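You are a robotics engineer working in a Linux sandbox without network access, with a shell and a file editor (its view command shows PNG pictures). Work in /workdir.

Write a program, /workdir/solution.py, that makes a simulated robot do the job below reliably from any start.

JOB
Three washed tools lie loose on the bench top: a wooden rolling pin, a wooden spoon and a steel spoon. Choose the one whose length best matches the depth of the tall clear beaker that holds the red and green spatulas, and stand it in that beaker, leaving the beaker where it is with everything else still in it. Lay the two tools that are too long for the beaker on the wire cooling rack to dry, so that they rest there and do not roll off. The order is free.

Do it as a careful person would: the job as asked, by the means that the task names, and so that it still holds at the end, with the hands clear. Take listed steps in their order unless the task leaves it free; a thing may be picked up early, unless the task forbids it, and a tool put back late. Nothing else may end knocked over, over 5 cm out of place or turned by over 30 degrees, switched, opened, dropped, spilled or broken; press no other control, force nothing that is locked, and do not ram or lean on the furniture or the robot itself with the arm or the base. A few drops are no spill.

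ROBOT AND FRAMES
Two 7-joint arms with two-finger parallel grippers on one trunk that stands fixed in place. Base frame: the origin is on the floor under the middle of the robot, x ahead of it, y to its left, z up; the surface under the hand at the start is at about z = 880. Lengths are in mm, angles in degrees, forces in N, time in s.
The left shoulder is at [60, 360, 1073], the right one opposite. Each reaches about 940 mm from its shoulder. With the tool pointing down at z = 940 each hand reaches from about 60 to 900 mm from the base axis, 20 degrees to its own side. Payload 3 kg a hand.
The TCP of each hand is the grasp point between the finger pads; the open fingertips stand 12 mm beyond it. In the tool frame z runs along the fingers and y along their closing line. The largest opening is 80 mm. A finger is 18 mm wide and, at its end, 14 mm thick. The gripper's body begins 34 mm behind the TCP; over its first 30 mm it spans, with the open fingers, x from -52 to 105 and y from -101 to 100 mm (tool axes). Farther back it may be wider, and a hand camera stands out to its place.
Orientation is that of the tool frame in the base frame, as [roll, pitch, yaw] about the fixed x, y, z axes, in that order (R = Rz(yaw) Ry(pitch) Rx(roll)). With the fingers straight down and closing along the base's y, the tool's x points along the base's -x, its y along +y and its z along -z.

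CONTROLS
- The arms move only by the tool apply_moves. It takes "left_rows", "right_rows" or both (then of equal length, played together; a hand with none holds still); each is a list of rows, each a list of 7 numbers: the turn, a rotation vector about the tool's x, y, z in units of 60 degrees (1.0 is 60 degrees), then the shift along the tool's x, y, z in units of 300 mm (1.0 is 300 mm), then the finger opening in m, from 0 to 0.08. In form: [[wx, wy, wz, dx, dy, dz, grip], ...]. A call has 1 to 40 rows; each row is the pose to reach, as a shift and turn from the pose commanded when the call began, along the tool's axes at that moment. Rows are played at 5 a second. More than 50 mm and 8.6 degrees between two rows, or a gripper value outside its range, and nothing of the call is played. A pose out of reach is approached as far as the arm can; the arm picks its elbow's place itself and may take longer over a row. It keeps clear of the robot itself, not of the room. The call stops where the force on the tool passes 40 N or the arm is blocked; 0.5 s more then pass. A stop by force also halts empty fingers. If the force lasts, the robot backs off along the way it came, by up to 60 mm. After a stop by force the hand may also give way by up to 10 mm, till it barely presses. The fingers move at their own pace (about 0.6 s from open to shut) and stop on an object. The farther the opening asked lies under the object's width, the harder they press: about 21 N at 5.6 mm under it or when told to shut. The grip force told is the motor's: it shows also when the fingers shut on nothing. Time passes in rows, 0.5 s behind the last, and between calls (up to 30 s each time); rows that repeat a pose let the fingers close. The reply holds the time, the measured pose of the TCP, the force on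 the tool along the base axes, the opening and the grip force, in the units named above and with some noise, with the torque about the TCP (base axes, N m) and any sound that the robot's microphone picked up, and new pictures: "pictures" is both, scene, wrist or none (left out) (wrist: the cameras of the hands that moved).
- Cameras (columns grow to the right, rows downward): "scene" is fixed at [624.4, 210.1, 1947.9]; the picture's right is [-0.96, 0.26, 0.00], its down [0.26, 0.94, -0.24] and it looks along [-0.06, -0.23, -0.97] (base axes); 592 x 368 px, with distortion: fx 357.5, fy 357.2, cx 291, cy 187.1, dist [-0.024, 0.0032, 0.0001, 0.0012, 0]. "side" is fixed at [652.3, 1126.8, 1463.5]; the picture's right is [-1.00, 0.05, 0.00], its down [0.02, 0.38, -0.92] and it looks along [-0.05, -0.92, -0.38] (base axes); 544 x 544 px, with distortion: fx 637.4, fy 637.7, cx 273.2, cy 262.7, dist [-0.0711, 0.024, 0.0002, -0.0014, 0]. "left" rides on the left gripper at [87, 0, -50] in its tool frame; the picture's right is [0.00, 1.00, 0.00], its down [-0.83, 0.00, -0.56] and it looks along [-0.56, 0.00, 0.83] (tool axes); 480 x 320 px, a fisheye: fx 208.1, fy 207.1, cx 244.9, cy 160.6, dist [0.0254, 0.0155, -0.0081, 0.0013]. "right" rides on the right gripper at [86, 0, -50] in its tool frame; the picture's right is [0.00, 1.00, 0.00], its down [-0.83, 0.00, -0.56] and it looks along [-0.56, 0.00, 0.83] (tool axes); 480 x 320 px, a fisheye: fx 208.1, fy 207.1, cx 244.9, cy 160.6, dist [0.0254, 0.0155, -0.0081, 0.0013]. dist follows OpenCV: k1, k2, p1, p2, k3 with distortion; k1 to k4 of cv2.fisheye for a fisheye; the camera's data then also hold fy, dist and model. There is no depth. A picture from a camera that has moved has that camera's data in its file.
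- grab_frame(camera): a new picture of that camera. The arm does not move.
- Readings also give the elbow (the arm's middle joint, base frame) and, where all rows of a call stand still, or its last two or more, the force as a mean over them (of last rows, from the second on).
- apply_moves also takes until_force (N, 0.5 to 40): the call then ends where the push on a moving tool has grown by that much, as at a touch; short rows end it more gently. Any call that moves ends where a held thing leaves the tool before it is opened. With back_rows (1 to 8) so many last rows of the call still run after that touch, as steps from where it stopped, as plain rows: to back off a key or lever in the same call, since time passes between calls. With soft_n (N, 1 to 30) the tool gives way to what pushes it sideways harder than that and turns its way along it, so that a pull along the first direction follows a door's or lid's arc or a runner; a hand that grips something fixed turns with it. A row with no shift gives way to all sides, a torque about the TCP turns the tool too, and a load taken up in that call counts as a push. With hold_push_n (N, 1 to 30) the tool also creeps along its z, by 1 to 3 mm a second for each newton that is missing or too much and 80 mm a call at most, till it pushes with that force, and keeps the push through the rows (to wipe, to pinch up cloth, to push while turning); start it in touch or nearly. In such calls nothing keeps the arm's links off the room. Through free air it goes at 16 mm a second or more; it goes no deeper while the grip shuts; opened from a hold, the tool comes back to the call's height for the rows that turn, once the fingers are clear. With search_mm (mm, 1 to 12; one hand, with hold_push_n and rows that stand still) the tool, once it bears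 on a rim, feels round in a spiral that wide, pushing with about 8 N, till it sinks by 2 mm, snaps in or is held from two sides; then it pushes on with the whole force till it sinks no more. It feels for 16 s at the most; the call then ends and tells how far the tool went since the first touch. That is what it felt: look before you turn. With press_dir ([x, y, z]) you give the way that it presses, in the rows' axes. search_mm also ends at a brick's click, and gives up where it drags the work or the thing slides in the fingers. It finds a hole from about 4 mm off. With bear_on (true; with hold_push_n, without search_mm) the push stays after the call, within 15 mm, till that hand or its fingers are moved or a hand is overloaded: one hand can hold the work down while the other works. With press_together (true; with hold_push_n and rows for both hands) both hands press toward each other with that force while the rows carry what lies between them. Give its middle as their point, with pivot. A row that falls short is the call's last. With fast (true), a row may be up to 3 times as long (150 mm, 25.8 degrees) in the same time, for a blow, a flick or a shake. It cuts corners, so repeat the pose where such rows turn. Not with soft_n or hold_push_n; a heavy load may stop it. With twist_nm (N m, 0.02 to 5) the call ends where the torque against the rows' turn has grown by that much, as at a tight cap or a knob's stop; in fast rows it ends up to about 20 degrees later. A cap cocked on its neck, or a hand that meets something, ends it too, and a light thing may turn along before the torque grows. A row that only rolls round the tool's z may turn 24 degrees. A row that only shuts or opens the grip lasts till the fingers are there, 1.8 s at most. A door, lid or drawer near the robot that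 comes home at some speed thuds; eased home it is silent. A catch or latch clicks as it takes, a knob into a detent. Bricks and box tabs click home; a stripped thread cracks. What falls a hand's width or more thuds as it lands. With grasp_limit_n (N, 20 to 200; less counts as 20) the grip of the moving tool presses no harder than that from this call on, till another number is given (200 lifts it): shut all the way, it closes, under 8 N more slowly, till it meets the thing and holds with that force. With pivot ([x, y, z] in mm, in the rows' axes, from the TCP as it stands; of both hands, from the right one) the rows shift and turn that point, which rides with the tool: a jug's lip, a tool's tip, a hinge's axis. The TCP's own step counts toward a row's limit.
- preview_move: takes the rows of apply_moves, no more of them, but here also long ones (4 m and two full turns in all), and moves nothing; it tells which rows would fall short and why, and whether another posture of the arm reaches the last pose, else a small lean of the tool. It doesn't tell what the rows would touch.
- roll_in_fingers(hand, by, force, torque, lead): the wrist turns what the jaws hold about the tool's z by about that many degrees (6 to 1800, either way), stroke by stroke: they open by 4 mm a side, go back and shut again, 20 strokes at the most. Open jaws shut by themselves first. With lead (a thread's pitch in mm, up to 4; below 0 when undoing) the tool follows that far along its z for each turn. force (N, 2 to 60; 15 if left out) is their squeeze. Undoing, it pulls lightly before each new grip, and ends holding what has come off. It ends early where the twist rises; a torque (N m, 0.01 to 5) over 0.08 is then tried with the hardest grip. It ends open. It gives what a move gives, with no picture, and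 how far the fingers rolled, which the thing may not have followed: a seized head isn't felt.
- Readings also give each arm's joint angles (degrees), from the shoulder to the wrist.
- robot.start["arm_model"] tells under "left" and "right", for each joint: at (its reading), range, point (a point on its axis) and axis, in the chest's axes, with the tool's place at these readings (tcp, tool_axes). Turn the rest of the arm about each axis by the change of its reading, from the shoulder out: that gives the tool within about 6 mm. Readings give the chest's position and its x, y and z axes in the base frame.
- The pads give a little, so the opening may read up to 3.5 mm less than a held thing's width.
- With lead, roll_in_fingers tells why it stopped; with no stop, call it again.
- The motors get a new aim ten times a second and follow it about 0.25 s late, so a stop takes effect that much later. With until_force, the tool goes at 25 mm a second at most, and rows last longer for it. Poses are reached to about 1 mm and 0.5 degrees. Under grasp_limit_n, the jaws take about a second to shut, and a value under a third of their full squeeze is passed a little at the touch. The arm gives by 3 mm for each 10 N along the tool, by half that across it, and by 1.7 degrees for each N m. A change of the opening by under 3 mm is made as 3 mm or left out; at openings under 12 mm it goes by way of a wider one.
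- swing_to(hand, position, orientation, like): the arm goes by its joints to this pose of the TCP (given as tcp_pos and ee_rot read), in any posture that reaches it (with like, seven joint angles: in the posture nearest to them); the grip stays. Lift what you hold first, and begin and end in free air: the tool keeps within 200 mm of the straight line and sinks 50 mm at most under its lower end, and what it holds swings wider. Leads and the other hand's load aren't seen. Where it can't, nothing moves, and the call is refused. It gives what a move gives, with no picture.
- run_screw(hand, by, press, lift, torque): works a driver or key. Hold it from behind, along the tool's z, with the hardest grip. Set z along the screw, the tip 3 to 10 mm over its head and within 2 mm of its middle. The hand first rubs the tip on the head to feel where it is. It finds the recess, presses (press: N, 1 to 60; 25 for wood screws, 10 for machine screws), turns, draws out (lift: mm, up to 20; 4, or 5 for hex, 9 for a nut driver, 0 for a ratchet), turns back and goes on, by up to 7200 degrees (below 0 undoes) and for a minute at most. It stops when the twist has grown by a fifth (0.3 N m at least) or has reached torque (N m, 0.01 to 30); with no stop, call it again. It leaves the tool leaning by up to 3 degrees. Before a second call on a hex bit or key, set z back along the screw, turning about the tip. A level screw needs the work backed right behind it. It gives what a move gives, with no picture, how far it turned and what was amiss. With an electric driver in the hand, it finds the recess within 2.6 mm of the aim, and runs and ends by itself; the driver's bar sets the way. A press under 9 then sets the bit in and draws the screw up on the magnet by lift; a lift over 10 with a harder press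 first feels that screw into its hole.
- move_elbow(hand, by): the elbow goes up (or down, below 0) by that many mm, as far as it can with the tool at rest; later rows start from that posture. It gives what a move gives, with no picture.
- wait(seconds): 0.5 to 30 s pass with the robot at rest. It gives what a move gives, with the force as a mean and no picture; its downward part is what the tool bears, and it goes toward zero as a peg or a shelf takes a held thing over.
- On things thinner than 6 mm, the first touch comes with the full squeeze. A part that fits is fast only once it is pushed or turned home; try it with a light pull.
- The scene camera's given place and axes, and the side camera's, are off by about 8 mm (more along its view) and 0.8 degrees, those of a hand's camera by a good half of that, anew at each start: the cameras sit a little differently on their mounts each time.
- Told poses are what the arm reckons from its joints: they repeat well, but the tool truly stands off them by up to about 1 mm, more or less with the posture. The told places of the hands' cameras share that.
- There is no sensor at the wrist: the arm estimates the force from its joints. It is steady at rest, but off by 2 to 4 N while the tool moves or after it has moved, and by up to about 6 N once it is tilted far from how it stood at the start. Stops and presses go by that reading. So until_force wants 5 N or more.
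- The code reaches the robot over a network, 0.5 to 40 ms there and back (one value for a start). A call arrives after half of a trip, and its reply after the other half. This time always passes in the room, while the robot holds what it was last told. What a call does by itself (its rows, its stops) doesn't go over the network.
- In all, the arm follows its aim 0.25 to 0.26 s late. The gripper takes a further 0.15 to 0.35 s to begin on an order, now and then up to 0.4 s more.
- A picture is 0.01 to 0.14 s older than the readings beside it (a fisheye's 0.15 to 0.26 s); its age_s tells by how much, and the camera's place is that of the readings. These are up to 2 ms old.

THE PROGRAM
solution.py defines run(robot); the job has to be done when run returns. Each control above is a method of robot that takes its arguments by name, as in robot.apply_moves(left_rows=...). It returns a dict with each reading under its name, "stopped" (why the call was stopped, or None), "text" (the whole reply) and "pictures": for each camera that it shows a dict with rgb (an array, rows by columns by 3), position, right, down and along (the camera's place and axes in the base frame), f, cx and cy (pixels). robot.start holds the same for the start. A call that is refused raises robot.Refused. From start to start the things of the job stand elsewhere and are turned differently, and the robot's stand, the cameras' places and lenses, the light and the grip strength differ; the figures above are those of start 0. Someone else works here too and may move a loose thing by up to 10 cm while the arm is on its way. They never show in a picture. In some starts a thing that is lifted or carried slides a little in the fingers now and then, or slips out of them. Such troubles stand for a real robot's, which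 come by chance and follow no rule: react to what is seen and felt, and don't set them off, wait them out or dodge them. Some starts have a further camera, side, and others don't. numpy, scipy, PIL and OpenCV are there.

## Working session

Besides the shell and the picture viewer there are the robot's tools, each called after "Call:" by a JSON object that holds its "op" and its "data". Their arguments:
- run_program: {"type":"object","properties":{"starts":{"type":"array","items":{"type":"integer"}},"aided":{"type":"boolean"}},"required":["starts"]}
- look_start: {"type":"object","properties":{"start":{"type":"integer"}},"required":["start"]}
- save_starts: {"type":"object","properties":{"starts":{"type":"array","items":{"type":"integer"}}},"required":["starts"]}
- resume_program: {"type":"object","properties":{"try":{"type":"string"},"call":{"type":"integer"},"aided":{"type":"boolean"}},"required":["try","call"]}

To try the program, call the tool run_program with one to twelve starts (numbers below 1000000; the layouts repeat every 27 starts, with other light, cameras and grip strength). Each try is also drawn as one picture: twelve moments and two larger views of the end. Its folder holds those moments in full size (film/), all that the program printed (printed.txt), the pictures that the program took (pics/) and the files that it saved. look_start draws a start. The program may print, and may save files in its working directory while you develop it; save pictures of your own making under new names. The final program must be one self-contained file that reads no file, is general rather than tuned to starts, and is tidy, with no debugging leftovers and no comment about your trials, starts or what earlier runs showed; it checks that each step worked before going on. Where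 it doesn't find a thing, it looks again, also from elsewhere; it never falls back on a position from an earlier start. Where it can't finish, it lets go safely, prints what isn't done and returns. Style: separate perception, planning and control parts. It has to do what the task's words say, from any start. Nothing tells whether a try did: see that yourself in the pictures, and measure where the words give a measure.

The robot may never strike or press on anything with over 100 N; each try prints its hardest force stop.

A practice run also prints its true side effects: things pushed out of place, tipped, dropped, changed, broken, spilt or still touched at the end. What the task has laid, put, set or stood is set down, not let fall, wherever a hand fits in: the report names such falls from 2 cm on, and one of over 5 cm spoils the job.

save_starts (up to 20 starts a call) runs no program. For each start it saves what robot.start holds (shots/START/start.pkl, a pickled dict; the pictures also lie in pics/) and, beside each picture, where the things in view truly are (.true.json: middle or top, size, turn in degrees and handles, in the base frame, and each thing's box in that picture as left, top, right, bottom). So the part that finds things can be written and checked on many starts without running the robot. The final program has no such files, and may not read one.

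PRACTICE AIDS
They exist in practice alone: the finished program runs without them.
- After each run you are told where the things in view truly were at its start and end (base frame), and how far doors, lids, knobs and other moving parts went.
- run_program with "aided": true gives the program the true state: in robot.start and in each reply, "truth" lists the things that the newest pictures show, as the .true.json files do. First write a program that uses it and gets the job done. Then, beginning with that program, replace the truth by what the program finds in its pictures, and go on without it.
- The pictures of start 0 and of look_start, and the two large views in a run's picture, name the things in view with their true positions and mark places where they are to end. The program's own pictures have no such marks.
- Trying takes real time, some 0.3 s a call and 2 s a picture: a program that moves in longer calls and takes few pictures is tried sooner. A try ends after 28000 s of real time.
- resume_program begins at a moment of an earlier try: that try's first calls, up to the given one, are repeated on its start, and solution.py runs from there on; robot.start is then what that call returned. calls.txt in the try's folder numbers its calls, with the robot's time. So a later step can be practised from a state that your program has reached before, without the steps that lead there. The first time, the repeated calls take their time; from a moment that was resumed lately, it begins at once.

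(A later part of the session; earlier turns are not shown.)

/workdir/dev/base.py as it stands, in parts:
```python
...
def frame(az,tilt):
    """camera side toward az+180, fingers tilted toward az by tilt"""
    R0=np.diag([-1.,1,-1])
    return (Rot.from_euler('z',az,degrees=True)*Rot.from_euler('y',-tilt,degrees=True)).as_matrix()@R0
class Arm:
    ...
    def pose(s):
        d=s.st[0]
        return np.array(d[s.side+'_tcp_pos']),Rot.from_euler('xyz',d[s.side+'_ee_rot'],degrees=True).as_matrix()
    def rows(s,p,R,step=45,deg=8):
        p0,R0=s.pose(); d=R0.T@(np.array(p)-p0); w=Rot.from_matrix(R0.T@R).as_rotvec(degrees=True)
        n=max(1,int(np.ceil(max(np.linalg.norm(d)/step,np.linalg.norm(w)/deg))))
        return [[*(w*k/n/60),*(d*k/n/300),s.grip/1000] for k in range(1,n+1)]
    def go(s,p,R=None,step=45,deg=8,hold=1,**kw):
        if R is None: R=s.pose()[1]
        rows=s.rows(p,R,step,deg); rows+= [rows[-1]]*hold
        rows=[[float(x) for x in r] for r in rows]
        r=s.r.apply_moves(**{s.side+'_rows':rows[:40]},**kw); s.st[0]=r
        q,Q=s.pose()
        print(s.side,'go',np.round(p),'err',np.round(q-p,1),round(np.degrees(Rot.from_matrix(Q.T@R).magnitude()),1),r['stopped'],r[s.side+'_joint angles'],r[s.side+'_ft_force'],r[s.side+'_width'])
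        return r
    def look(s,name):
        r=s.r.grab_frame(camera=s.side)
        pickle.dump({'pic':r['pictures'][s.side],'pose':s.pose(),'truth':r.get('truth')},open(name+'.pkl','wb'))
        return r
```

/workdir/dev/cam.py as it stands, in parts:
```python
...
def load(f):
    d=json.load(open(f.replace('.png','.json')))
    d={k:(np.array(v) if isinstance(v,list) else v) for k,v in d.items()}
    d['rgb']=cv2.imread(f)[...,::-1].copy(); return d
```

View /tmp/b.png

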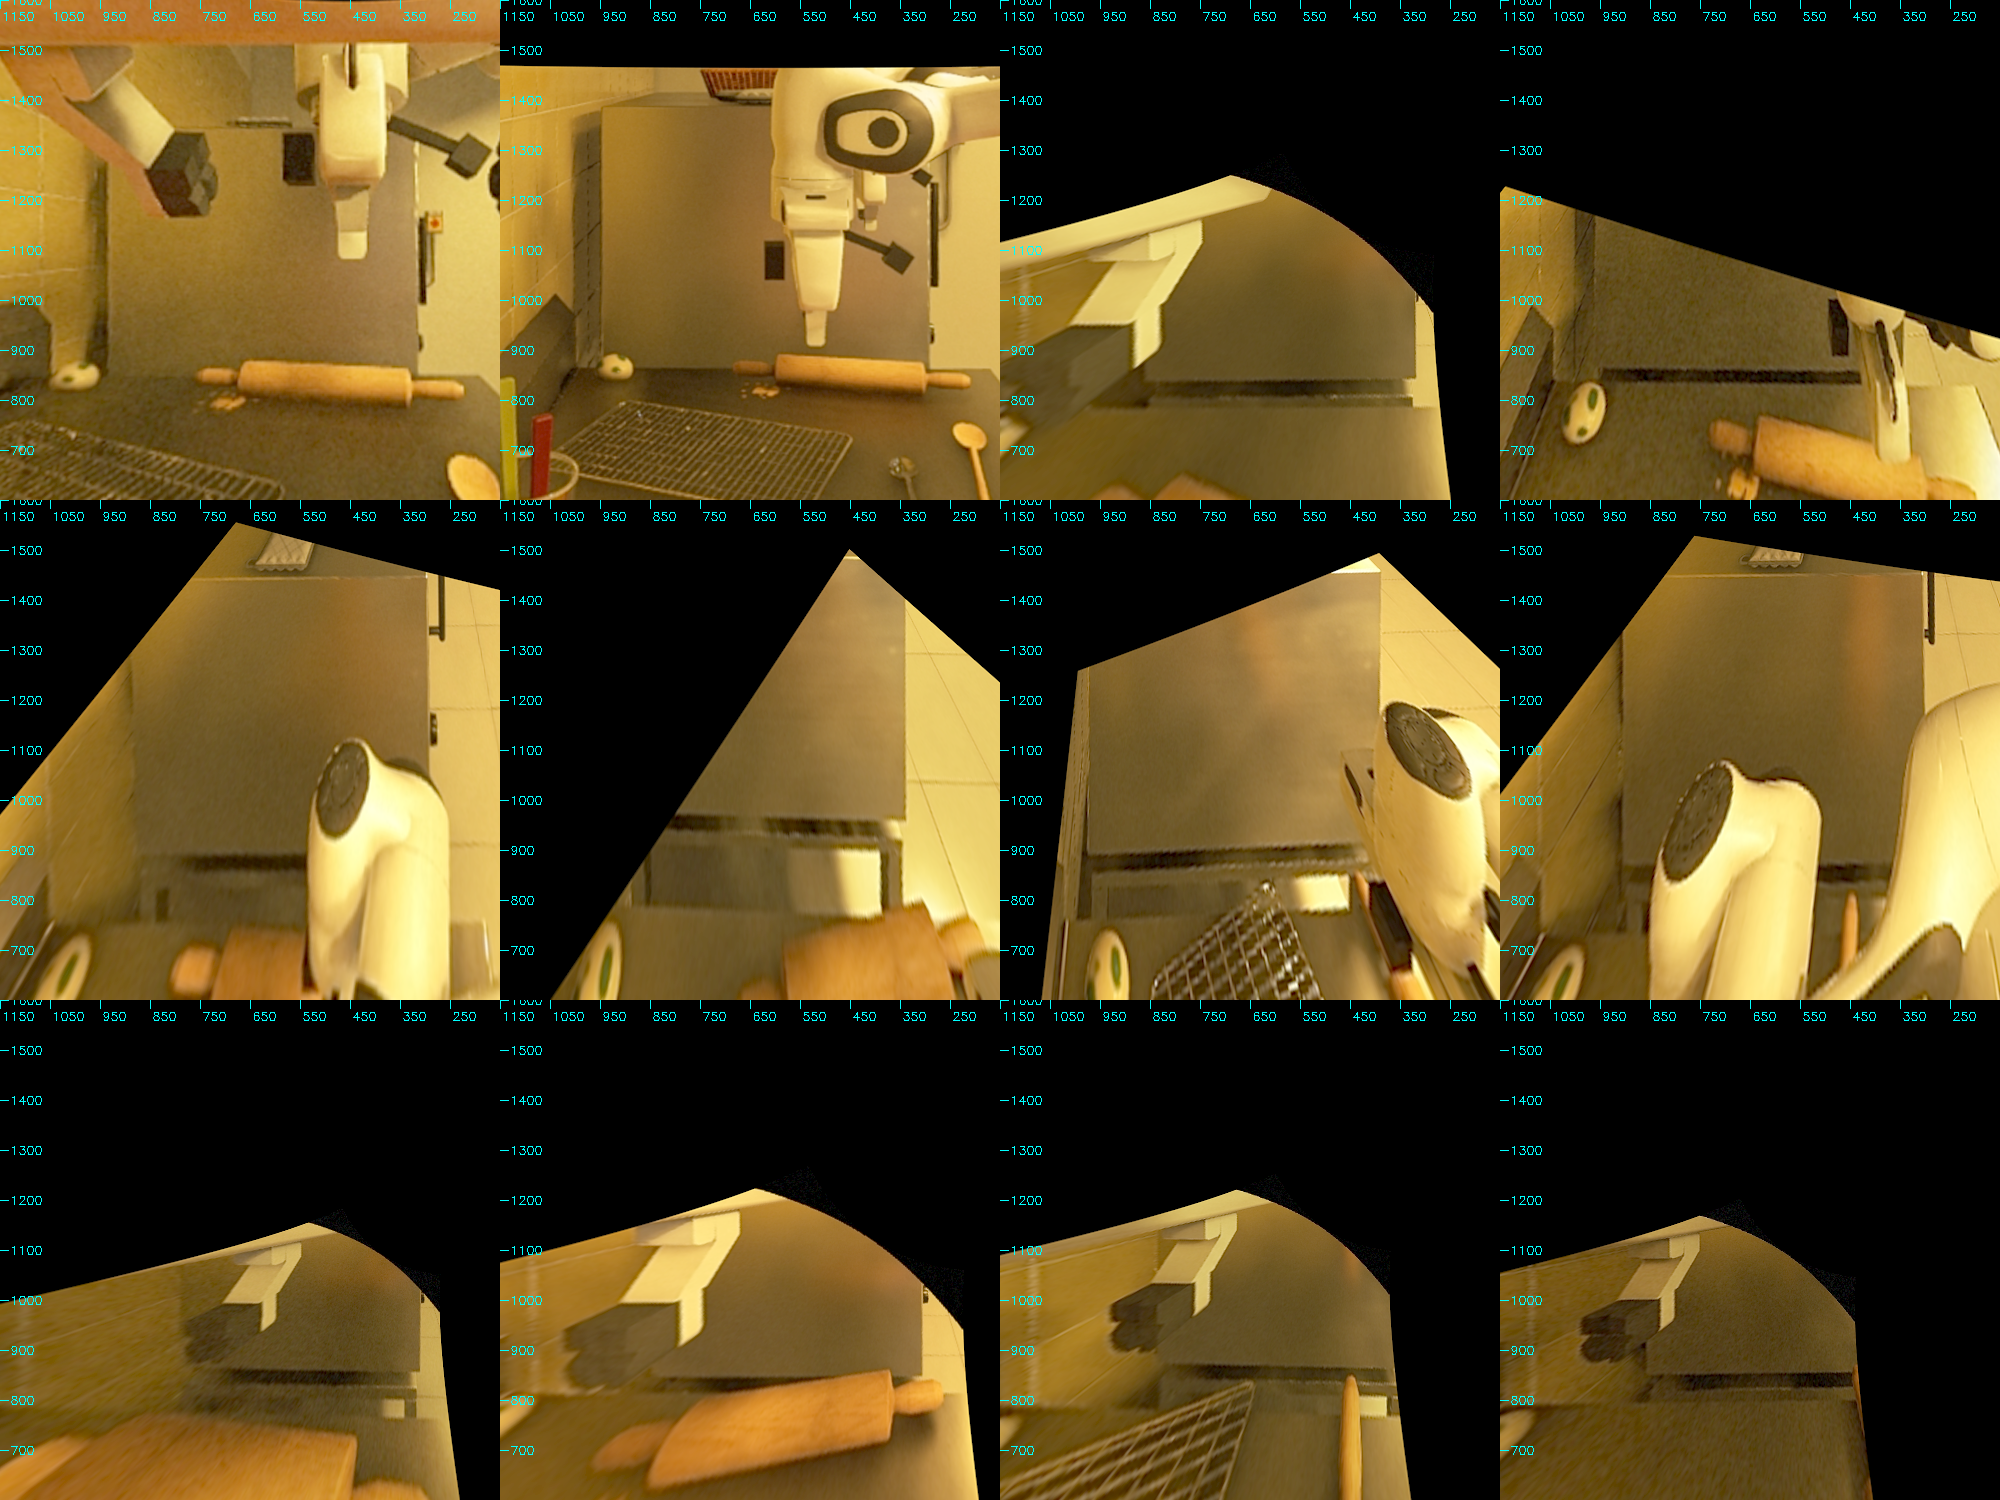

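```bash
cd /workdir; cat >> dev/base.py <<'E'
    def set(s,w,n=2,**kw):
        s.grip=w
        r=s.r.apply_moves(**{s.side+'_rows':[[0,0,0,0,0,0,w/1000]]*n},**kw); s.st[0]=r
        print(s.side,'grip',w,r[s.side+'_width'],r[s.side+'_gripper_force'],r[s.side+'_ft_force'],r['stopped']); return r
def T(r,name):
    for t in r['truth']:
        if t['name']==name: return t
def show(robot,name,cam='scene'):
    r=robot.grab_frame(camera=cam); t=T(r,name); print('   ',r['time_s'],name,t and (t['centre'],t['yaw'],t['tilt'],t['foot_top_z'])); return t
def dirv(a): return np.array([np.cos(np.radians(a)),np.sin(np.radians(a)),0])
Z=np.array([0,0,1.])
E
cat > dev/ex2.py <<'E'
def run(robot):
    st=[robot.start]; L=Arm(robot,'left',st); R=Arm(robot,'right',st)
    L.go([450,400,1200])
    c=np.array([492,-436,908.])
    R.go(c+100*Z,frame(-9,0)); R.go(c+2*Z); R.set(0,4); R.go(c+60*Z); r=robot.wait(seconds=1); print(r['text'])
    R.look('pin_held')
    k=np.array([739,-159,926.])
    for az in (-20,70):
        R.go(k+50*Z,frame(az,0)); R.go(k+12*Z); r=R.go(k-4*Z,step=2,until_force=6); print(r['text'][-300:])
        show(robot,'rolling pin')
        R.set(80,3); show(robot,'rolling pin'); R.go(k+100*Z); show(robot,'rolling pin')
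        for i in range(3): robot.wait(seconds=5); t=show(robot,'rolling pin')
        # nudge
        c=np.array(t['centre']); n=dirv(az+90)
        R.go(c+2*Z); R.go(c+2*Z+n*22,step=4); R.go(c+100*Z+n*16)
        for i in range(3): t=show(robot,'rolling pin'); robot.wait(seconds=3)
        show(robot,'rack' if 0 else 'rolling pin')
        c=np.array(t['centre'])
        R.go(c+100*Z);R.go(c+2*Z); R.set(0,4); R.go(c+50*Z)
    R.go(k+1*Z); R.set(80,3); R.go(k+100*Z)
E
cat dev/base.py dev/ex2.py > solution.py
```

```text
(no output)
```

Call:
{"op": "run_program", "data": {"starts": [0], "aided": true}}

```text
start 0: the program crashed; ended at 15 s after 11 calls; force stops 0; side effects: pin is still touched; picture: runs/004_start0/film.png
truly, at the start (base frame, mm): spoon middle [450.0, -45.0, 889.0], turned -90.0 degrees; beaker top [890.0, 253.0, 884.0], turned -90.0 degrees; rolling pin middle [492.0, -436.0, 908.0], turned -9.0 degrees; rack top [739.0, -159.0, 898.0], turned -20.0 degrees; wooden spoon middle [343.0, -118.0, 888.0], turned -98.0 degrees; raw croissant middle [686.0, 148.0, 908.0]; raw croissant middle [573.0, 271.0, 908.0]; raw croissant middle [476.0, 164.0, 907.0]; large baking tray middle [486.0, 289.0, 893.0], turned 1.0 degrees; stiff baking liner middle [486.0, 289.0, 882.0], turned 1.0 degrees; spatula middle [866.0, 285.0, 1008.0], turned -60.0 degrees; raw croissant middle [410.0, 295.0, 909.0]; raw croissant middle [664.0, 414.0, 911.0]; spatula middle [911.0, 220.0, 1008.0], turned 122.0 degrees; raw croissant middle [503.0, 410.0, 907.0]; tool beaker middle [890.0, 253.0, 966.0], turned -90.0 degrees
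truly, at the end (base frame, mm): spoon middle [450.0, -45.0, 889.0], turned -90.0 degrees; beaker top [890.0, 253.0, 884.0], turned -90.0 degrees; rolling pin middle [738.0, -159.0, 926.0], turned -20.0 degrees; rack top [739.0, -159.0, 898.0], turned -20.0 degrees; wooden spoon middle [343.0, -118.0, 888.0], turned -98.0 degrees; cooling rack middle [739.0, -159.0, 889.0], turned -20.0 degrees; raw croissant middle [503.0, 410.0, 907.0]; raw croissant middle [410.0, 295.0, 909.0]; raw croissant middle [686.0, 148.0, 908.0]; raw croissant middle [291.0, 438.0, 908.0]; large baking tray middle [486.0, 289.0, 893.0], turned 1.0 degrees; stiff baking liner middle [486.0, 289.0, 882.0], turned 1.0 degrees; raw croissant middle [573.0, 271.0, 908.0]; raw croissant middle [664.0, 414.0, 911.0]; raw croissant middle [476.0, 164.0, 907.0]; mouldy bun middle [924.0, -501.0, 898.0]
truly, parts that move: oven temperature dial turns from 0 (shut) to 260 (open) degrees: 0 at the start, 0 to 0 on the way, 0 at the end
6.  910.] err [-0.4 -0.2  0. ] 0.1 None [-6.6, -2.2, -3.5, 148.7, 0.0, 33.7, -1.2] [1.2, 0.0, 0.3] 80.0
right grip 0 55.2 21.4 [1.3, 0.2, 0.9] None
right go [ 492. -436.  968.] err [ 0.   0.1 -0.6] 0.0 None [-6.7, -9.6, -3.4, 146.5, -0.6, 43.3, -0.8] [1.7, -0.7, -4.4] 55.2
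time_s: 9.7
left_tcp_pos: [450.0, 399.9, 1199.9]
left_ee_rot: [180.0, 0.0, -179.9]
left_ft_force: [1.1, -1.5, -1.0]
left_mean force: [1.16, -1.44, -0.98]
left_ft_torque: [0.53, 0.09, -0.04]
left_width: 80.0
left_gripper_force: 0.1
left_joint angles: [4.3, -30.7, -8.0, 129.6, -4.1, 80.9, -1.8]
left_elbow: [-30.1, 377.9, 1385.9]
right_tcp_pos: [491.8, -435.9, 967.7]
right_ee_rot: [179.9, -0.1, 171.2]
right_ft_force: [1.7, -0.8, -4.6]
right_mean force: [1.7, -0.77, -4.57]
right_ft_torque: [0.13, 0.08, -0.09]
right_width: 55.2
right_gripper_force: 21.0
right_joint angles: [-6.7, -9.7, -3.4, 146.5, -0.6, 43.3, -0.8]
right_elbow: [87.0, -368.1, 1398.0]
chest position: [0.2, -0.1, 1072.9]
chest axes: [[1.0, 0.0, -0.0001], [0.0, 1.0, 0.0001], [0.0001, -0.0001, 1.0]]
right go [ 739. -159.  976.] err [ 0.8 -0.3 -0.4] 0.1 None [11.1, 33.7, 6.9, 84.5, -4.4, 62.1, 38.8] [-1.0, -2.0, -4.6] 55.2
right go [ 739. -159.  938.] err [ 0.2 -1.   0.4] 0.2 None [11.2, 36.0, 6.6, 86.5, -4.7, 57.9, 39.1] [-0.5, -1.2, -5.9] 55.2
right go [ 739. -159.  922.] err [-0.3  0.   6.4] 0.2 stopped in row 8 (right hand): the force on the tool changed by as much as was asked; the commanded pose now lies on the row's line, as far along as the tool got [11.3, 36.6, 6.5, 86.9, -4.7, 56.9, 39.2] [2.3, -0.7, -2.9] 55.2
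the tool's z of: [90.0, -270.0]
chest position: [0.3, -0.0, 1072.9]
chest axes: [[1.0, 0.0, -0.0002], [0.0, 1.0, 0.0], [0.0002, 0.0, 1.0]]
stopped in row 8 (right hand): the force on the tool changed by as much as was asked; the commanded pose now lies on the row's line, as far along as the tool got
Traceback (most recent call last):
  File "solution.py", line 49, in run
    show(robot,'rolling pin')
    ~~~~^^^^^^^^^^^^^^^^^^^^^
  File "solution.py", line 37, in show
    r=robot.grab_frame(camera=cam); t=T(r,name); print('   ',r['time_s'],name,t and (t['centre'],t['yaw'],t['tilt'],t['foot_top_z'])); return t
                                                             ~^^^^^^^^^^
KeyError: 'time_s'
```

```bash
cd /workdir; cat $(ls -d runs/* | tail -1)/printed.txt | cut -c1-200 | grep -v "^left_\|^chest"
```

```text
left go [ 450  400 1200] err [-0.1 -0.1 -0.2] 0.0 None [4.4, -30.6, -8.0, 129.6, -4.1, 80.9, -1.8] [0.3, 0.2, -0.1] 80.0
right go [ 492. -436. 1008.] err [ 0.1 -0.4 -0.2] 0.3 None [-6.8, -13.8, -3.2, 143.9, -0.8, 50.0, -0.7] [-0.1, -0.2, 0.6] 80.0
right go [ 492. -436.  910.] err [-0.4 -0.2  0. ] 0.1 None [-6.6, -2.2, -3.5, 148.7, 0.0, 33.7, -1.2] [1.2, 0.0, 0.3] 80.0
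right grip 0 55.2 21.4 [1.3, 0.2, 0.9] None
right go [ 492. -436.  968.] err [ 0.   0.1 -0.6] 0.0 None [-6.7, -9.6, -3.4, 146.5, -0.6, 43.3, -0.8] [1.7, -0.7, -4.4] 55.2
time_s: 9.7
right_tcp_pos: [491.8, -435.9, 967.7]
right_ee_rot: [179.9, -0.1, 171.2]
right_ft_force: [1.7, -0.8, -4.6]
right_mean force: [1.7, -0.77, -4.57]
right_ft_torque: [0.13, 0.08, -0.09]
right_width: 55.2
right_gripper_force: 21.0
right_joint angles: [-6.7, -9.7, -3.4, 146.5, -0.6, 43.3, -0.8]
right_elbow: [87.0, -368.1, 1398.0]
right go [ 739. -159.  976.] err [ 0.8 -0.3 -0.4] 0.1 None [11.1, 33.7, 6.9, 84.5, -4.4, 62.1, 38.8] [-1.0, -2.0, -4.6] 55.2
right go [ 739. -159.  938.] err [ 0.2 -1.   0.4] 0.2 None [11.2, 36.0, 6.6, 86.5, -4.7, 57.9, 39.1] [-0.5, -1.2, -5.9] 55.2
right go [ 739. -159.  922.] err [-0.3  0.   6.4] 0.2 stopped in row 8 (right hand): the force on the tool changed by as much as was asked; the commanded pose now lies on the row's line, as far along 
the tool's z of: [90.0, -270.0]
stopped in row 8 (right hand): the force on the tool changed by as much as was asked; the commanded pose now lies on the row's line, as far along as the tool got
Traceback (most recent call last):
  File "solution.py", line 49, in run
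    show(robot,'rolling pin')
    ~~~~^^^^^^^^^^^^^^^^^^^^^
  File "solution.py", line 37, in show
    r=robot.grab_frame(camera=cam); t=T(r,name); print('   ',r['time_s'],name,t and (t['centre'],t['yaw'],t['tilt'],t['foot_top_z'])); return t
                                                             ~^^^^^^^^^^
KeyError: 'time_s'
```

```bash
cd /workdir; sed -i "s/print('   ',r\['time_s'\],name/print('   ',name/" dev/base.py; cat dev/base.py dev/ex2.py > solution.py
```

```text
(no output)
```

Call:
{"op": "run_program", "data": {"starts": [0], "aided": true}}

```text
start 0: the program ran to its end; ended at 105 s after 66 calls; force stops 0; side effects: none; picture: runs/005_start0/film.png
truly, at the start (base frame, mm): spoon middle [450.0, -45.0, 889.0], turned -90.0 degrees; beaker top [890.0, 253.0, 884.0], turned -90.0 degrees; rolling pin middle [492.0, -436.0, 908.0], turned -9.0 degrees; rack top [739.0, -159.0, 898.0], turned -20.0 degrees; wooden spoon middle [343.0, -118.0, 888.0], turned -98.0 degrees; raw croissant middle [686.0, 148.0, 908.0]; raw croissant middle [573.0, 271.0, 908.0]; raw croissant middle [476.0, 164.0, 907.0]; large baking tray middle [486.0, 289.0, 893.0], turned 1.0 degrees; stiff baking liner middle [486.0, 289.0, 882.0], turned 1.0 degrees; spatula middle [866.0, 285.0, 1008.0], turned -60.0 degrees; raw croissant middle [410.0, 295.0, 909.0]; raw croissant middle [664.0, 414.0, 911.0]; spatula middle [911.0, 220.0, 1008.0], turned 122.0 degrees; raw croissant middle [503.0, 410.0, 907.0]; tool beaker middle [890.0, 253.0, 966.0], turned -90.0 degrees
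truly, at the end (base frame, mm): spoon middle [450.0, -45.0, 889.0], turned -90.0 degrees; beaker top [890.0, 253.0, 884.0], turned -90.0 degrees; rolling pin middle [728.0, -154.0, 926.0], turned 69.0 degrees; rack top [739.0, -159.0, 898.0], turned -20.0 degrees; wooden spoon middle [343.0, -118.0, 888.0], turned -98.0 degrees; cooling rack middle [739.0, -159.0, 889.0], turned -20.0 degrees; raw croissant middle [503.0, 410.0, 907.0]; raw croissant middle [410.0, 295.0, 909.0]; raw croissant middle [291.0, 438.0, 908.0]; raw croissant middle [686.0, 148.0, 908.0]; large baking tray middle [486.0, 289.0, 893.0], turned 1.0 degrees; stiff baking liner middle [486.0, 289.0, 882.0], turned 1.0 degrees; raw croissant middle [573.0, 271.0, 908.0]; raw croissant middle [664.0, 414.0, 911.0]; raw croissant middle [476.0, 164.0, 907.0]; baking ring middle [335.0, 663.0, 912.0], turned -90.0 degrees
truly, parts that move: oven temperature dial turns from 0 (shut) to 260 (open) degrees: 0 at the start, 0 to 0 on the way, 0 at the end
 go [ 739. -159.  922.] err [-0.1 -0.3  6.1] 0.1 stopped in row 8 (right hand): the force on the tool changed by as much as was asked; the commanded pose now lies on the row's line, as far along as the tool got [1.4, 38.0, 19.0, 86.8, -13.7, 57.4, -45.9] [1.3, -0.1, -3.9] 55.2
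he tool's z of: [180.0, -180.0]
chest position: [0.2, -0.0, 1072.9]
chest axes: [[1.0, 0.0, -0.0001], [0.0, 1.0, 0.0], [0.0001, 0.0, 1.0]]
stopped in row 8 (right hand): the force on the tool changed by as much as was asked; the commanded pose now lies on the row's line, as far along as the tool got
    rolling pin ([739.0, -159.0, 926.0], 70.0, 0, [898.0, 953.0])
right grip 80 80.0 0.2 [0.5, -1.2, -0.8] None
    rolling pin ([739.0, -159.0, 926.0], 70.0, 0, [898.0, 953.0])
right go [ 739. -159. 1026.] err [-0.7  0.5  0.2] 0.0 None [1.1, 32.3, 20.3, 81.3, -11.4, 68.4, -47.2] [0.9, -1.0, 1.3] 80.0
    rolling pin ([739.0, -159.0, 926.0], 70.0, 0, [898.0, 953.0])
    rolling pin ([739.0, -159.0, 926.0], 70.0, 0, [898.0, 953.0])
    rolling pin ([739.0, -159.0, 926.0], 70.0, 0, [898.0, 953.0])
    rolling pin ([739.0, -159.0, 926.0], 70.0, 0, [898.0, 953.0])
right go [ 739. -159.  928.] err [ 0.6  0.1 -0.2] 0.0 None [1.7, 38.1, 18.6, 86.6, -13.5, 57.4, -46.0] [0.6, -2.2, 1.0] 80.0
right go [ 718. -151.  928.] err [-0.7 -0.1 -0.1] 0.0 None [1.6, 34.7, 19.2, 92.4, -13.1, 55.1, -44.7] [0.3, -1.5, 0.2] 80.0
right go [ 724. -154. 1026.] err [ 0.6 -0.9 -0.1] 0.0 None [1.1, 29.8, 20.3, 85.2, -10.8, 66.9, -46.7] [0.4, -2.3, -0.9] 80.0
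    rolling pin ([695.0, -142.0, 926.0], 68.0, 83, [895.0, 957.0])
    rolling pin ([695.0, -142.0, 926.0], 68.0, 84, [896.0, 956.0])
    rolling pin ([695.0, -142.0, 926.0], 68.0, 84, [896.0, 956.0])
    rolling pin ([695.0, -142.0, 926.0], 68.0, 84, [896.0, 956.0])
right go [ 695. -142. 1026.] err [-1.1  0.7  0.4] 0.1 None [1.1, 24.9, 21.3, 92.8, -9.7, 64.0, -45.1] [0.5, -0.8, 0.9] 80.0
right go [ 695. -142.  928.] err [0.5 0.4 0.2] 0.1 None [2.2, 31.6, 19.4, 97.5, -12.6, 53.0, -43.4] [0.8, -1.7, 1.1] 80.0
right grip 0 55.9 21.7 [1.5, -1.8, 1.0] None
right go [ 695. -142.  976.] err [ 0.1 -0.8 -0.1] 0.0 None [1.6, 27.9, 20.3, 95.8, -10.9, 58.2, -44.4] [0.5, -1.9, -3.4] 55.9
right go [ 739. -159.  927.] err [0.6 0.8 0.6] 0.1 None [2.2, 38.0, 18.1, 86.7, -13.1, 57.2, -46.1] [1.5, -1.7, -2.5] 55.9
right grip 80 80.0 0.1 [1.0, -1.6, 0.0] None
right go [ 739. -159. 1026.] err [-0.7 -0.4  0.4] 0.0 None [1.7, 32.1, 19.3, 81.4, -10.9, 68.2, -47.5] [1.8, -0.6, 0.9] 80.0
```

```bash
cd /workdir; cat $(ls -d runs/* | tail -1)/printed.txt | cut -c1-160 | grep -v "^left_\|^chest\|^right_" | tail -n +8
```

```text
right go [ 739. -159.  938.] err [-0.3 -0.4  0.6] 0.1 None [11.4, 35.9, 6.5, 86.5, -4.8, 58.1, 39.2] [-0.3, -1.3, -5.9] 55.2
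right go [ 739. -159.  922.] err [ 0.6 -0.2  5.8] 0.1 stopped in row 9 (right hand): the force on the tool changed by as much as was asked; the commanded pose n
the tool's z of: [90.0, -270.0]
stopped in row 9 (right hand): the force on the tool changed by as much as was asked; the commanded pose now lies on the row's line, as far along as the tool go
    rolling pin ([739.0, -159.0, 926.0], -20.0, 0, [898.0, 954.0])
right grip 80 80.0 0.2 [1.9, -0.8, 0.9] None
    rolling pin ([739.0, -159.0, 926.0], -20.0, 0, [898.0, 953.0])
right go [ 739. -159. 1026.] err [-0.9 -0.4  0.7] 0.0 None [11.5, 31.1, 6.6, 81.2, -3.9, 68.2, 38.6] [1.3, -1.8, -1.2] 80.0
    rolling pin ([739.0, -159.0, 926.0], -20.0, 0, [898.0, 953.0])
    rolling pin ([739.0, -159.0, 926.0], -20.0, 0, [898.0, 953.0])
    rolling pin ([739.0, -159.0, 926.0], -20.0, 0, [898.0, 953.0])
    rolling pin ([739.0, -159.0, 926.0], -20.0, 0, [898.0, 953.0])
right go [ 739. -159.  928.] err [ 0.3  0.5 -1.1] 0.0 None [11.8, 36.9, 6.0, 86.6, -4.6, 56.9, 39.1] [0.9, -1.8, -0.6] 80.0
right go [ 747. -138.  928.] err [0.2 0.1 0.3] 0.1 None [13.3, 39.4, 6.1, 82.1, -4.8, 59.0, 40.5] [-0.3, -0.9, 0.4] 80.0
right go [ 744. -144. 1026.] err [-0.4 -1.1  0.6] 0.1 None [12.9, 33.2, 6.2, 77.7, -3.9, 69.5, 39.5] [0.8, -1.1, 0.4] 80.0
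    rolling pin ([742.0, -152.0, 926.0], -19.0, 1, [898.0, 954.0])
    rolling pin ([742.0, -153.0, 926.0], -19.0, 0, [898.0, 953.0])
    rolling pin ([742.0, -153.0, 926.0], -19.0, 0, [898.0, 953.0])
    rolling pin ([742.0, -153.0, 926.0], -19.0, 0, [898.0, 953.0])
right go [ 742. -153. 1026.] err [ 0.1  0.5 -0.7] 0.0 None [12.4, 32.3, 6.1, 79.3, -3.8, 68.8, 39.0] [0.5, -0.7, 1.0] 80.0
right go [ 742. -153.  928.] err [-0.1  0.7  0.1] 0.0 None [12.6, 37.7, 5.6, 85.1, -4.3, 57.6, 39.3] [0.7, -2.5, 1.3] 80.0
right grip 0 55.4 21.1 [1.0, -2.5, 1.3] None
right go [ 742. -153.  976.] err [ 0.7 -0.9  0.2] 0.0 None [12.5, 34.6, 5.7, 82.9, -3.9, 62.9, 39.0] [-0.2, -1.9, -5.8] 55.4
right go [ 739. -159.  976.] err [-0.2 -0.1 -0.2] 0.4 None [0.9, 34.8, 19.9, 84.9, -12.5, 62.4, -46.4] [0.6, 0.2, -4.7] 55.2
right go [ 739. -159.  938.] err [ 0.3  0.6 -0.3] 0.2 None [1.3, 37.4, 19.3, 86.4, -13.4, 58.3, -46.0] [1.0, -1.6, -4.7] 55.2
right go [ 739. -159.  922.] err [-0.1 -0.3  6.1] 0.1 stopped in row 8 (right hand): the force on the tool changed by as much as was asked; the commanded pose n
he tool's z of: [180.0, -180.0]
stopped in row 8 (right hand): the force on the tool changed by as much as was asked; the commanded pose now lies on the row's line, as far along as the tool go
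    rolling pin ([739.0, -159.0, 926.0], 70.0, 0, [898.0, 953.0])
right grip 80 80.0 0.2 [0.5, -1.2, -0.8] None
    rolling pin ([739.0, -159.0, 926.0], 70.0, 0, [898.0, 953.0])
right go [ 739. -159. 1026.] err [-0.7  0.5  0.2] 0.0 None [1.1, 32.3, 20.3, 81.3, -11.4, 68.4, -47.2] [0.9, -1.0, 1.3] 80.0
    rolling pin ([739.0, -159.0, 926.0], 70.0, 0, [898.0, 953.0])
    rolling pin ([739.0, -159.0, 926.0], 70.0, 0, [898.0, 953.0])
    rolling pin ([739.0, -159.0, 926.0], 70.0, 0, [898.0, 953.0])
    rolling pin ([739.0, -159.0, 926.0], 70.0, 0, [898.0, 953.0])
right go [ 739. -159.  928.] err [ 0.6  0.1 -0.2] 0.0 None [1.7, 38.1, 18.6, 86.6, -13.5, 57.4, -46.0] [0.6, -2.2, 1.0] 80.0
right go [ 718. -151.  928.] err [-0.7 -0.1 -0.1] 0.0 None [1.6, 34.7, 19.2, 92.4, -13.1, 55.1, -44.7] [0.3, -1.5, 0.2] 80.0
right go [ 724. -154. 1026.] err [ 0.6 -0.9 -0.1] 0.0 None [1.1, 29.8, 20.3, 85.2, -10.8, 66.9, -46.7] [0.4, -2.3, -0.9] 80.0
    rolling pin ([695.0, -142.0, 926.0], 68.0, 83, [895.0, 957.0])
    rolling pin ([695.0, -142.0, 926.0], 68.0, 84, [896.0, 956.0])
    rolling pin ([695.0, -142.0, 926.0], 68.0, 84, [896.0, 956.0])
    rolling pin ([695.0, -142.0, 926.0], 68.0, 84, [896.0, 956.0])
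right go [ 695. -142. 1026.] err [-1.1  0.7  0.4] 0.1 None [1.1, 24.9, 21.3, 92.8, -9.7, 64.0, -45.1] [0.5, -0.8, 0.9] 80.0
right go [ 695. -142.  928.] err [0.5 0.4 0.2] 0.1 None [2.2, 31.6, 19.4, 97.5, -12.6, 53.0, -43.4] [0.8, -1.7, 1.1] 80.0
right grip 0 55.9 21.7 [1.5, -1.8, 1.0] None
right go [ 695. -142.  976.] err [ 0.1 -0.8 -0.1] 0.0 None [1.6, 27.9, 20.3, 95.8, -10.9, 58.2, -44.4] [0.5, -1.9, -3.4] 55.9
right go [ 739. -159.  927.] err [0.6 0.8 0.6] 0.1 None [2.2, 38.0, 18.1, 86.7, -13.1, 57.2, -46.1] [1.5, -1.7, -2.5] 55.9
right grip 80 80.0 0.1 [1.0, -1.6, 0.0] None
right go [ 739. -159. 1026.] err [-0.7 -0.4  0.4] 0.0 None [1.7, 32.1, 19.3, 81.4, -10.9, 68.2, -47.5] [1.8, -0.6, 0.9] 80.0
```

```bash
cd /workdir; cat > dev/kin.py <<'E'
import numpy as np
from scipy.spatial.transform import Rotation
from scipy.optimize import least_squares
def rod(a,t):
    K=np.array([[0,-a[2],a[1]],[a[2],0,-a[0]],[-a[1],a[0],0]]); return np.eye(3)+np.sin(t)*K+(1-np.cos(t))*K@K
class Kin:
    def __init__(s,start,side):
        m=start['arm_model'][side]; c=np.array(start['chest position'])
        s.q0=np.radians(m['at']); s.lim=np.radians(m['range']); s.pt=np.array(m['point'])+c
        s.ax=np.array(m['axis']); s.ax/=np.linalg.norm(s.ax,axis=1,keepdims=True)
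        s.p=np.array(m['tcp'])+c; s.R=np.array(m['tool_axes']).T
    def fk(s,q):
        R=np.eye(3);t=np.zeros(3);P=[];A=[]
        for i in range(7):
            P.append(R@s.pt[i]+t);A.append(R@s.ax[i])
            Q=rod(s.ax[i],q[i]-s.q0[i]); t=t+R@(s.pt[i]-Q@s.pt[i]); R=R@Q
        return R@s.p+t,R@s.R,np.array(P),np.array(A)
    def ik(s,p,R,q,it=60,w=0.15):
        q=q.copy(); mid=s.lim.mean(1); half=np.ptp(s.lim,axis=1)/2
        for k in range(it):
            t,Q,P,A=s.fk(q)
            e=np.r_[(p-t)/300,Rotation.from_matrix(R@Q.T).as_rotvec()]
            J=np.vstack([np.cross(A,t-P).T/300,A.T])
            Ji=J.T@np.linalg.inv(J@J.T+1e-3*np.eye(6))
            x=(q-mid)/half
            g=-w*(x**5*2+0.15*x*np.array([1,0,1,0,0,0,0])) if k<it-12 else 0*x
            d=Ji@e+(np.eye(7)-Ji@J)@g
            q=np.clip(q+d*min(1,0.4/np.abs(d).max()),s.lim[:,0],s.lim[:,1])
        t,Q,P,A=s.fk(q)
        err=np.linalg.norm(p-t)+100*Rotation.from_matrix(R@Q.T).magnitude()
        return q,err,np.degrees(np.minimum(q-s.lim[:,0],s.lim[:,1]-q).min()),P
    def best(s,p,R):
        out=[]
        for q7 in (-130,-30,70):
          for q5 in (-70,0,70):
            r=s.ik(np.array(p,float),R,np.radians([10,20,0,100,q5,50,q7]))
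            if r[1]<1.5: out.append(r)
        return max(out,key=lambda r:r[2]) if out else None
E
cat > /tmp/t.py <<'E'
import sys; sys.path.insert(0,'dev')
from base import *; from kin import *
st=pickle.load(open('shots/0/start.pkl','rb')); L=Kin(st,'left'); R=Kin(st,'right')
def sh(n,r): print(n,'NO' if r is None else (np.degrees(r[0]).round().astype(int).tolist(),'margin',round(r[2]),'elbow',r[3][3].round().tolist(),'wrist',r[3][5].round().tolist(),round(np.linalg.norm(r[3][5]-r[3][0]))))
u=dirv(32);v=dirv(122)
for c in [(890,253),(940,203),(890,453),(940,153),(940,453)]:
    c=np.array([*c,0.])
    sh(f'{c} low',L.best(c-28*u+11*v+1062*Z,frame(32,57)))
    sh(f'{c} top',L.best(c-52*u+11*v+1238*Z,frame(32,64)))
print('handover')
for p in [(500,-50),(600,-50),(650,0),(550,50)]:
  for az in (-60,-40,-20,0,20):
    RL=frame(az,52); P=np.array([*p,1120.])
    RR=frame(az+90,90)
    sh(f'{p} {az} L',L.best(P,RL)); sh('               R',R.best(P-85*Z,RR))
E
python3 /tmp/t.py
```

```text
[890. 253.   0.] low ([54, 50, -58, 89, -10, 19, 64], 'margin', 49, 'elbow', [275.0, 181.0, 1242.0], 'wrist', [654.0, 212.0, 1143.0], 616)
[890. 253.   0.] top ([64, 43, -71, 85, -10, 28, 58], 'margin', 56, 'elbow', [233.0, 184.0, 1287.0], 'wrist', [625.0, 188.0, 1286.0], 628)
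[940. 203.   0.] low ([37, 53, -37, 65, -28, 33, 74], 'margin', 45, 'elbow', [322.0, 224.0, 1212.0], 'wrist', [707.0, 170.0, 1154.0], 679)
[940. 203.   0.] top ([41, 44, -40, 60, -30, 42, 67], 'margin', 52, 'elbow', [294.0, 228.0, 1258.0], 'wrist', [677.0, 147.0, 1298.0], 690)
[890. 453.   0.] low ([45, 57, -63, 92, 49, 10, 7], 'margin', 42, 'elbow', [314.0, 208.0, 1211.0], 'wrist', [667.0, 339.0, 1101.0], 608)
[890. 453.   0.] top ([31, 23, -43, 91, -43, 18, 66], 'margin', 51, 'elbow', [244.0, 316.0, 1339.0], 'wrist', [626.0, 396.0, 1296.0], 610)
[940. 153.   0.] low ([36, 56, -32, 57, -30, 40, 75], 'margin', 43, 'elbow', [329.0, 218.0, 1192.0], 'wrist', [708.0, 121.0, 1156.0], 695)
[940. 153.   0.] top ([47, 55, -56, 49, -9, 48, 60], 'margin', 43, 'elbow', [305.0, 199.0, 1217.0], 'wrist', [676.0, 91.0, 1290.0], 706)
[940. 453.   0.] low ([10, 43, -23, 77, -44, 16, 71], 'margin', 48, 'elbow', [333.0, 343.0, 1251.0], 'wrist', [706.0, 417.0, 1150.0], 653)
[940. 453.   0.] top ([16, 31, -27, 76, -41, 23, 62], 'margin', 56, 'elbow', [288.0, 334.0, 1306.0], 'wrist', [676.0, 392.0, 1291.0], 654)
handover
(500, -50) -60 L ([23, -6, 24, 131, 77, 12, -83], 'margin', 43, 'elbow', [88.0, 312.0, 1395.0], 'wrist', [339.0, 54.0, 1239.0], 447)
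               R NO
(500, -50) -40 L ([23, -4, 12, 136, -48, -6, 45], 'margin', 27, 'elbow', [106.0, 321.0, 1394.0], 'wrist', [386.0, 127.0, 1199.0], 420)
               R ([18, -5, 11, 152, 156, 59, -166], 'margin', 8, 'elbow', [104.0, -329.0, 1395.0], 'wrist', [351.0, -195.0, 1121.0], 338)
(500, -50) -20 L ([-39, -36, 86, 134, 51, 6, -8], 'margin', 39, 'elbow', [-27.0, 182.0, 1332.0], 'wrist', [292.0, 12.0, 1179.0], 431)
               R ([28, -1, -7, 148, 126, 69, -154], 'margin', 26, 'elbow', [132.0, -333.0, 1390.0], 'wrist', [393.0, -231.0, 1114.0], 359)
(500, -50) 0 L ([-40, -43, 82, 132, 8, 18, 47], 'margin', 42, 'elbow', [-45.0, 165.0, 1313.0], 'wrist', [300.0, 14.0, 1200.0], 440)
               R ([-9, 7, 24, 139, 101, 79, -147], 'margin', 35, 'elbow', [178.0, -344.0, 1377.0], 'wrist', [452.0, -257.0, 1109.0], 406)
(500, -50) 20 L ([42, 2, 13, 118, -61, 61, 107], 'margin', 12, 'elbow', [117.0, 285.0, 1386.0], 'wrist', [332.0, -21.0, 1267.0], 507)
               R ([3, 16, 10, 126, 82, 93, -142], 'margin', 48, 'elbow', [225.0, -338.0, 1354.0], 'wrist', [519.0, -263.0, 1104.0], 470)
(600, -50) -60 L ([27, 7, 12, 117, 66, 17, -80], 'margin', 50, 'elbow', [157.0, 291.0, 1377.0], 'wrist', [439.0, 56.0, 1235.0], 512)
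               R NO
(600, -50) -40 L ([44, 8, -2, 122, 37, -3, -36], 'margin', 30, 'elbow', [151.0, 276.0, 1375.0], 'wrist', [408.0, 44.0, 1191.0], 485)
               R ([3, 8, 21, 135, 148, 56, -164], 'margin', 16, 'elbow', [180.0, -325.0, 1375.0], 'wrist', [448.0, -193.0, 1120.0], 425)
(600, -50) -20 L ([35, 7, -1, 117, -67, 12, 75], 'margin', 44, 'elbow', [160.0, 292.0, 1377.0], 'wrist', [462.0, 90.0, 1229.0], 509)
               R ([-23, 16, 42, 130, 117, 60, -153], 'margin', 44, 'elbow', [217.0, -367.0, 1359.0], 'wrist', [491.0, -231.0, 1113.0], 452)
(600, -50) 0 L ([113, 31, -81, 118, -16, 16, 59], 'margin', 49, 'elbow', [66.0, 170.0, 1338.0], 'wrist', [409.0, 26.0, 1212.0], 503)
               R ([-19, 23, 34, 120, 92, 72, -141], 'margin', 54, 'elbow', [252.0, -378.0, 1336.0], 'wrist', [545.0, -257.0, 1104.0], 497)
(600, -50) 20 L ([110, 34, -76, 109, -20, 38, 78], 'margin', 41, 'elbow', [68.0, 149.0, 1322.0], 'wrist', [407.0, -29.0, 1233.0], 545)
               R ([0, 30, 11, 105, 79, 93, -134], 'margin', 69, 'elbow', [288.0, -343.0, 1306.0], 'wrist', [612.0, -266.0, 1097.0], 560)
(650, 0) -60 L ([23, 9, 8, 113, 66, 24, -83], 'margin', 57, 'elbow', [175.0, 298.0, 1372.0], 'wrist', [490.0, 103.0, 1239.0], 528)
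               R NO
(650, 0) -40 L ([33, 9, 3, 117, 54, 3, -57], 'margin', 36, 'elbow', [169.0, 283.0, 1371.0], 'wrist', [455.0, 68.0, 1209.0], 510)
               R ([9, 18, 19, 121, 149, 50, -165], 'margin', 15, 'elbow', [226.0, -307.0, 1349.0], 'wrist', [500.0, -144.0, 1120.0], 492)
(650, 0) -20 L ([20, 9, 7, 116, -62, 7, 66], 'margin', 40, 'elbow', [181.0, 305.0, 1371.0], 'wrist', [503.0, 139.0, 1219.0], 516)
               R ([-14, 26, 38, 116, 116, 53, -152], 'margin', 48, 'elbow', [263.0, -357.0, 1328.0], 'wrist', [540.0, -180.0, 1113.0], 514)
(650, 0) 0 L ([103, 29, -76, 118, -12, 11, 51], 'margin', 44, 'elbow', [100.0, 175.0, 1339.0], 'wrist', [452.0, 68.0, 1203.0], 506)
               R ([-7, 31, 27, 107, 93, 69, -137], 'margin', 67, 'elbow', [289.0, -351.0, 1306.0], 'wrist', [590.0, -207.0, 1100.0], 553)
(650, 0) 20 L ([105, 41, -80, 110, -5, 30, 64], 'margin', 55, 'elbow', [82.0, 127.0, 1300.0], 'wrist', [447.0, 11.0, 1217.0], 541)
               R ([3, 40, 14, 90, 79, 89, -128], 'margin', 59, 'elbow', [322.0, -328.0, 1265.0], 'wrist', [656.0, -218.0, 1090.0], 613)
(550, 50) -60 L ([15, -9, 17, 133, 76, 25, -91], 'margin', 41, 'elbow', [79.0, 330.0, 1398.0], 'wrist', [393.0, 146.0, 1249.0], 433)
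               R ([65, 10, -23, 133, -164, 52, -187], 'margin', 0, 'elbow', [143.0, -257.0, 1372.0], 'wrist', [376.0, -62.0, 1123.0], 437)
(550, 50) -40 L ([19, -8, 22, 135, 76, 2, -74], 'margin', 35, 'elbow', [82.0, 321.0, 1396.0], 'wrist', [359.0, 100.0, 1228.0], 426)
               R ([20, 9, 17, 133, 163, 52, -172], 'margin', 1, 'elbow', [173.0, -293.0, 1372.0], 'wrist', [408.0, -101.0, 1122.0], 437)
(550, 50) -20 L ([6, -9, 19, 136, -70, 2, 75], 'margin', 35, 'elbow', [86.0, 330.0, 1397.0], 'wrist', [412.0, 190.0, 1229.0], 421)
               R ([-2, 14, 34, 130, 132, 56, -158], 'margin', 32, 'elbow', [205.0, -319.0, 1363.0], 'wrist', [448.0, -133.0, 1117.0], 452)
(550, 50) 0 L ([-42, -34, 74, 140, 0, 7, 42], 'margin', 34, 'elbow', [-4.0, 197.0, 1348.0], 'wrist', [347.0, 109.0, 1196.0], 400)
               R ([-7, 21, 34, 122, 104, 65, -146], 'margin', 52, 'elbow', [241.0, -335.0, 1343.0], 'wrist', [500.0, -157.0, 1108.0], 486)
(550, 50) 20 L ([-2, -7, 42, 127, -61, 46, 100], 'margin', 19, 'elbow', [85.0, 306.0, 1394.0], 'wrist', [376.0, 79.0, 1260.0], 463)
               R ([7, 27, 17, 110, 86, 84, -136], 'margin', 64, 'elbow', [272.0, -312.0, 1317.0], 'wrist', [563.0, -165.0, 1099.0], 540)
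```

```bash
cd /workdir; cat > dev/ex3.py <<'E'
def run(robot):
    st=[robot.start]; L=Arm(robot,'left',st); R=Arm(robot,'right',st)
    L.go([480,200,1200])
    c=np.array([450,-45-5.5,880.])
    R.grip=30
    R.go(c+150*Z,frame(90,0)); R.look('pre'); R.go(c+25*Z); R.go(c+5*Z,step=2,until_force=6); p,_=R.pose(); print('touch',p)
    R.go(c+13.5*Z); R.set(0,4); R.look('g0'); R.go(c+120*Z); R.look('g1'); show(robot,'spoon')
    H=np.array([600,-50,1120.])
    R.go(H-85*Z,frame(90,90)); R.look('g2'); show(robot,'spoon','right')
    L.grip=30
    RL=frame(0,52)
    L.go(H-RL[:,2]*130+30*Z,RL); L.look('h0'); L.go(H-RL[:,2]*50); L.look('h1')
    robot.grab_frame(camera='side')
    print(robot.preview_move(left_rows=L.rows(H,RL,10))['text'])
    L.go(H,RL,step=10); L.look('h2'); R.look('h2r')
    show(robot,'spoon','side')
E
cat dev/base.py dev/ex3.py > solution.py
```

```text
(no output)
```

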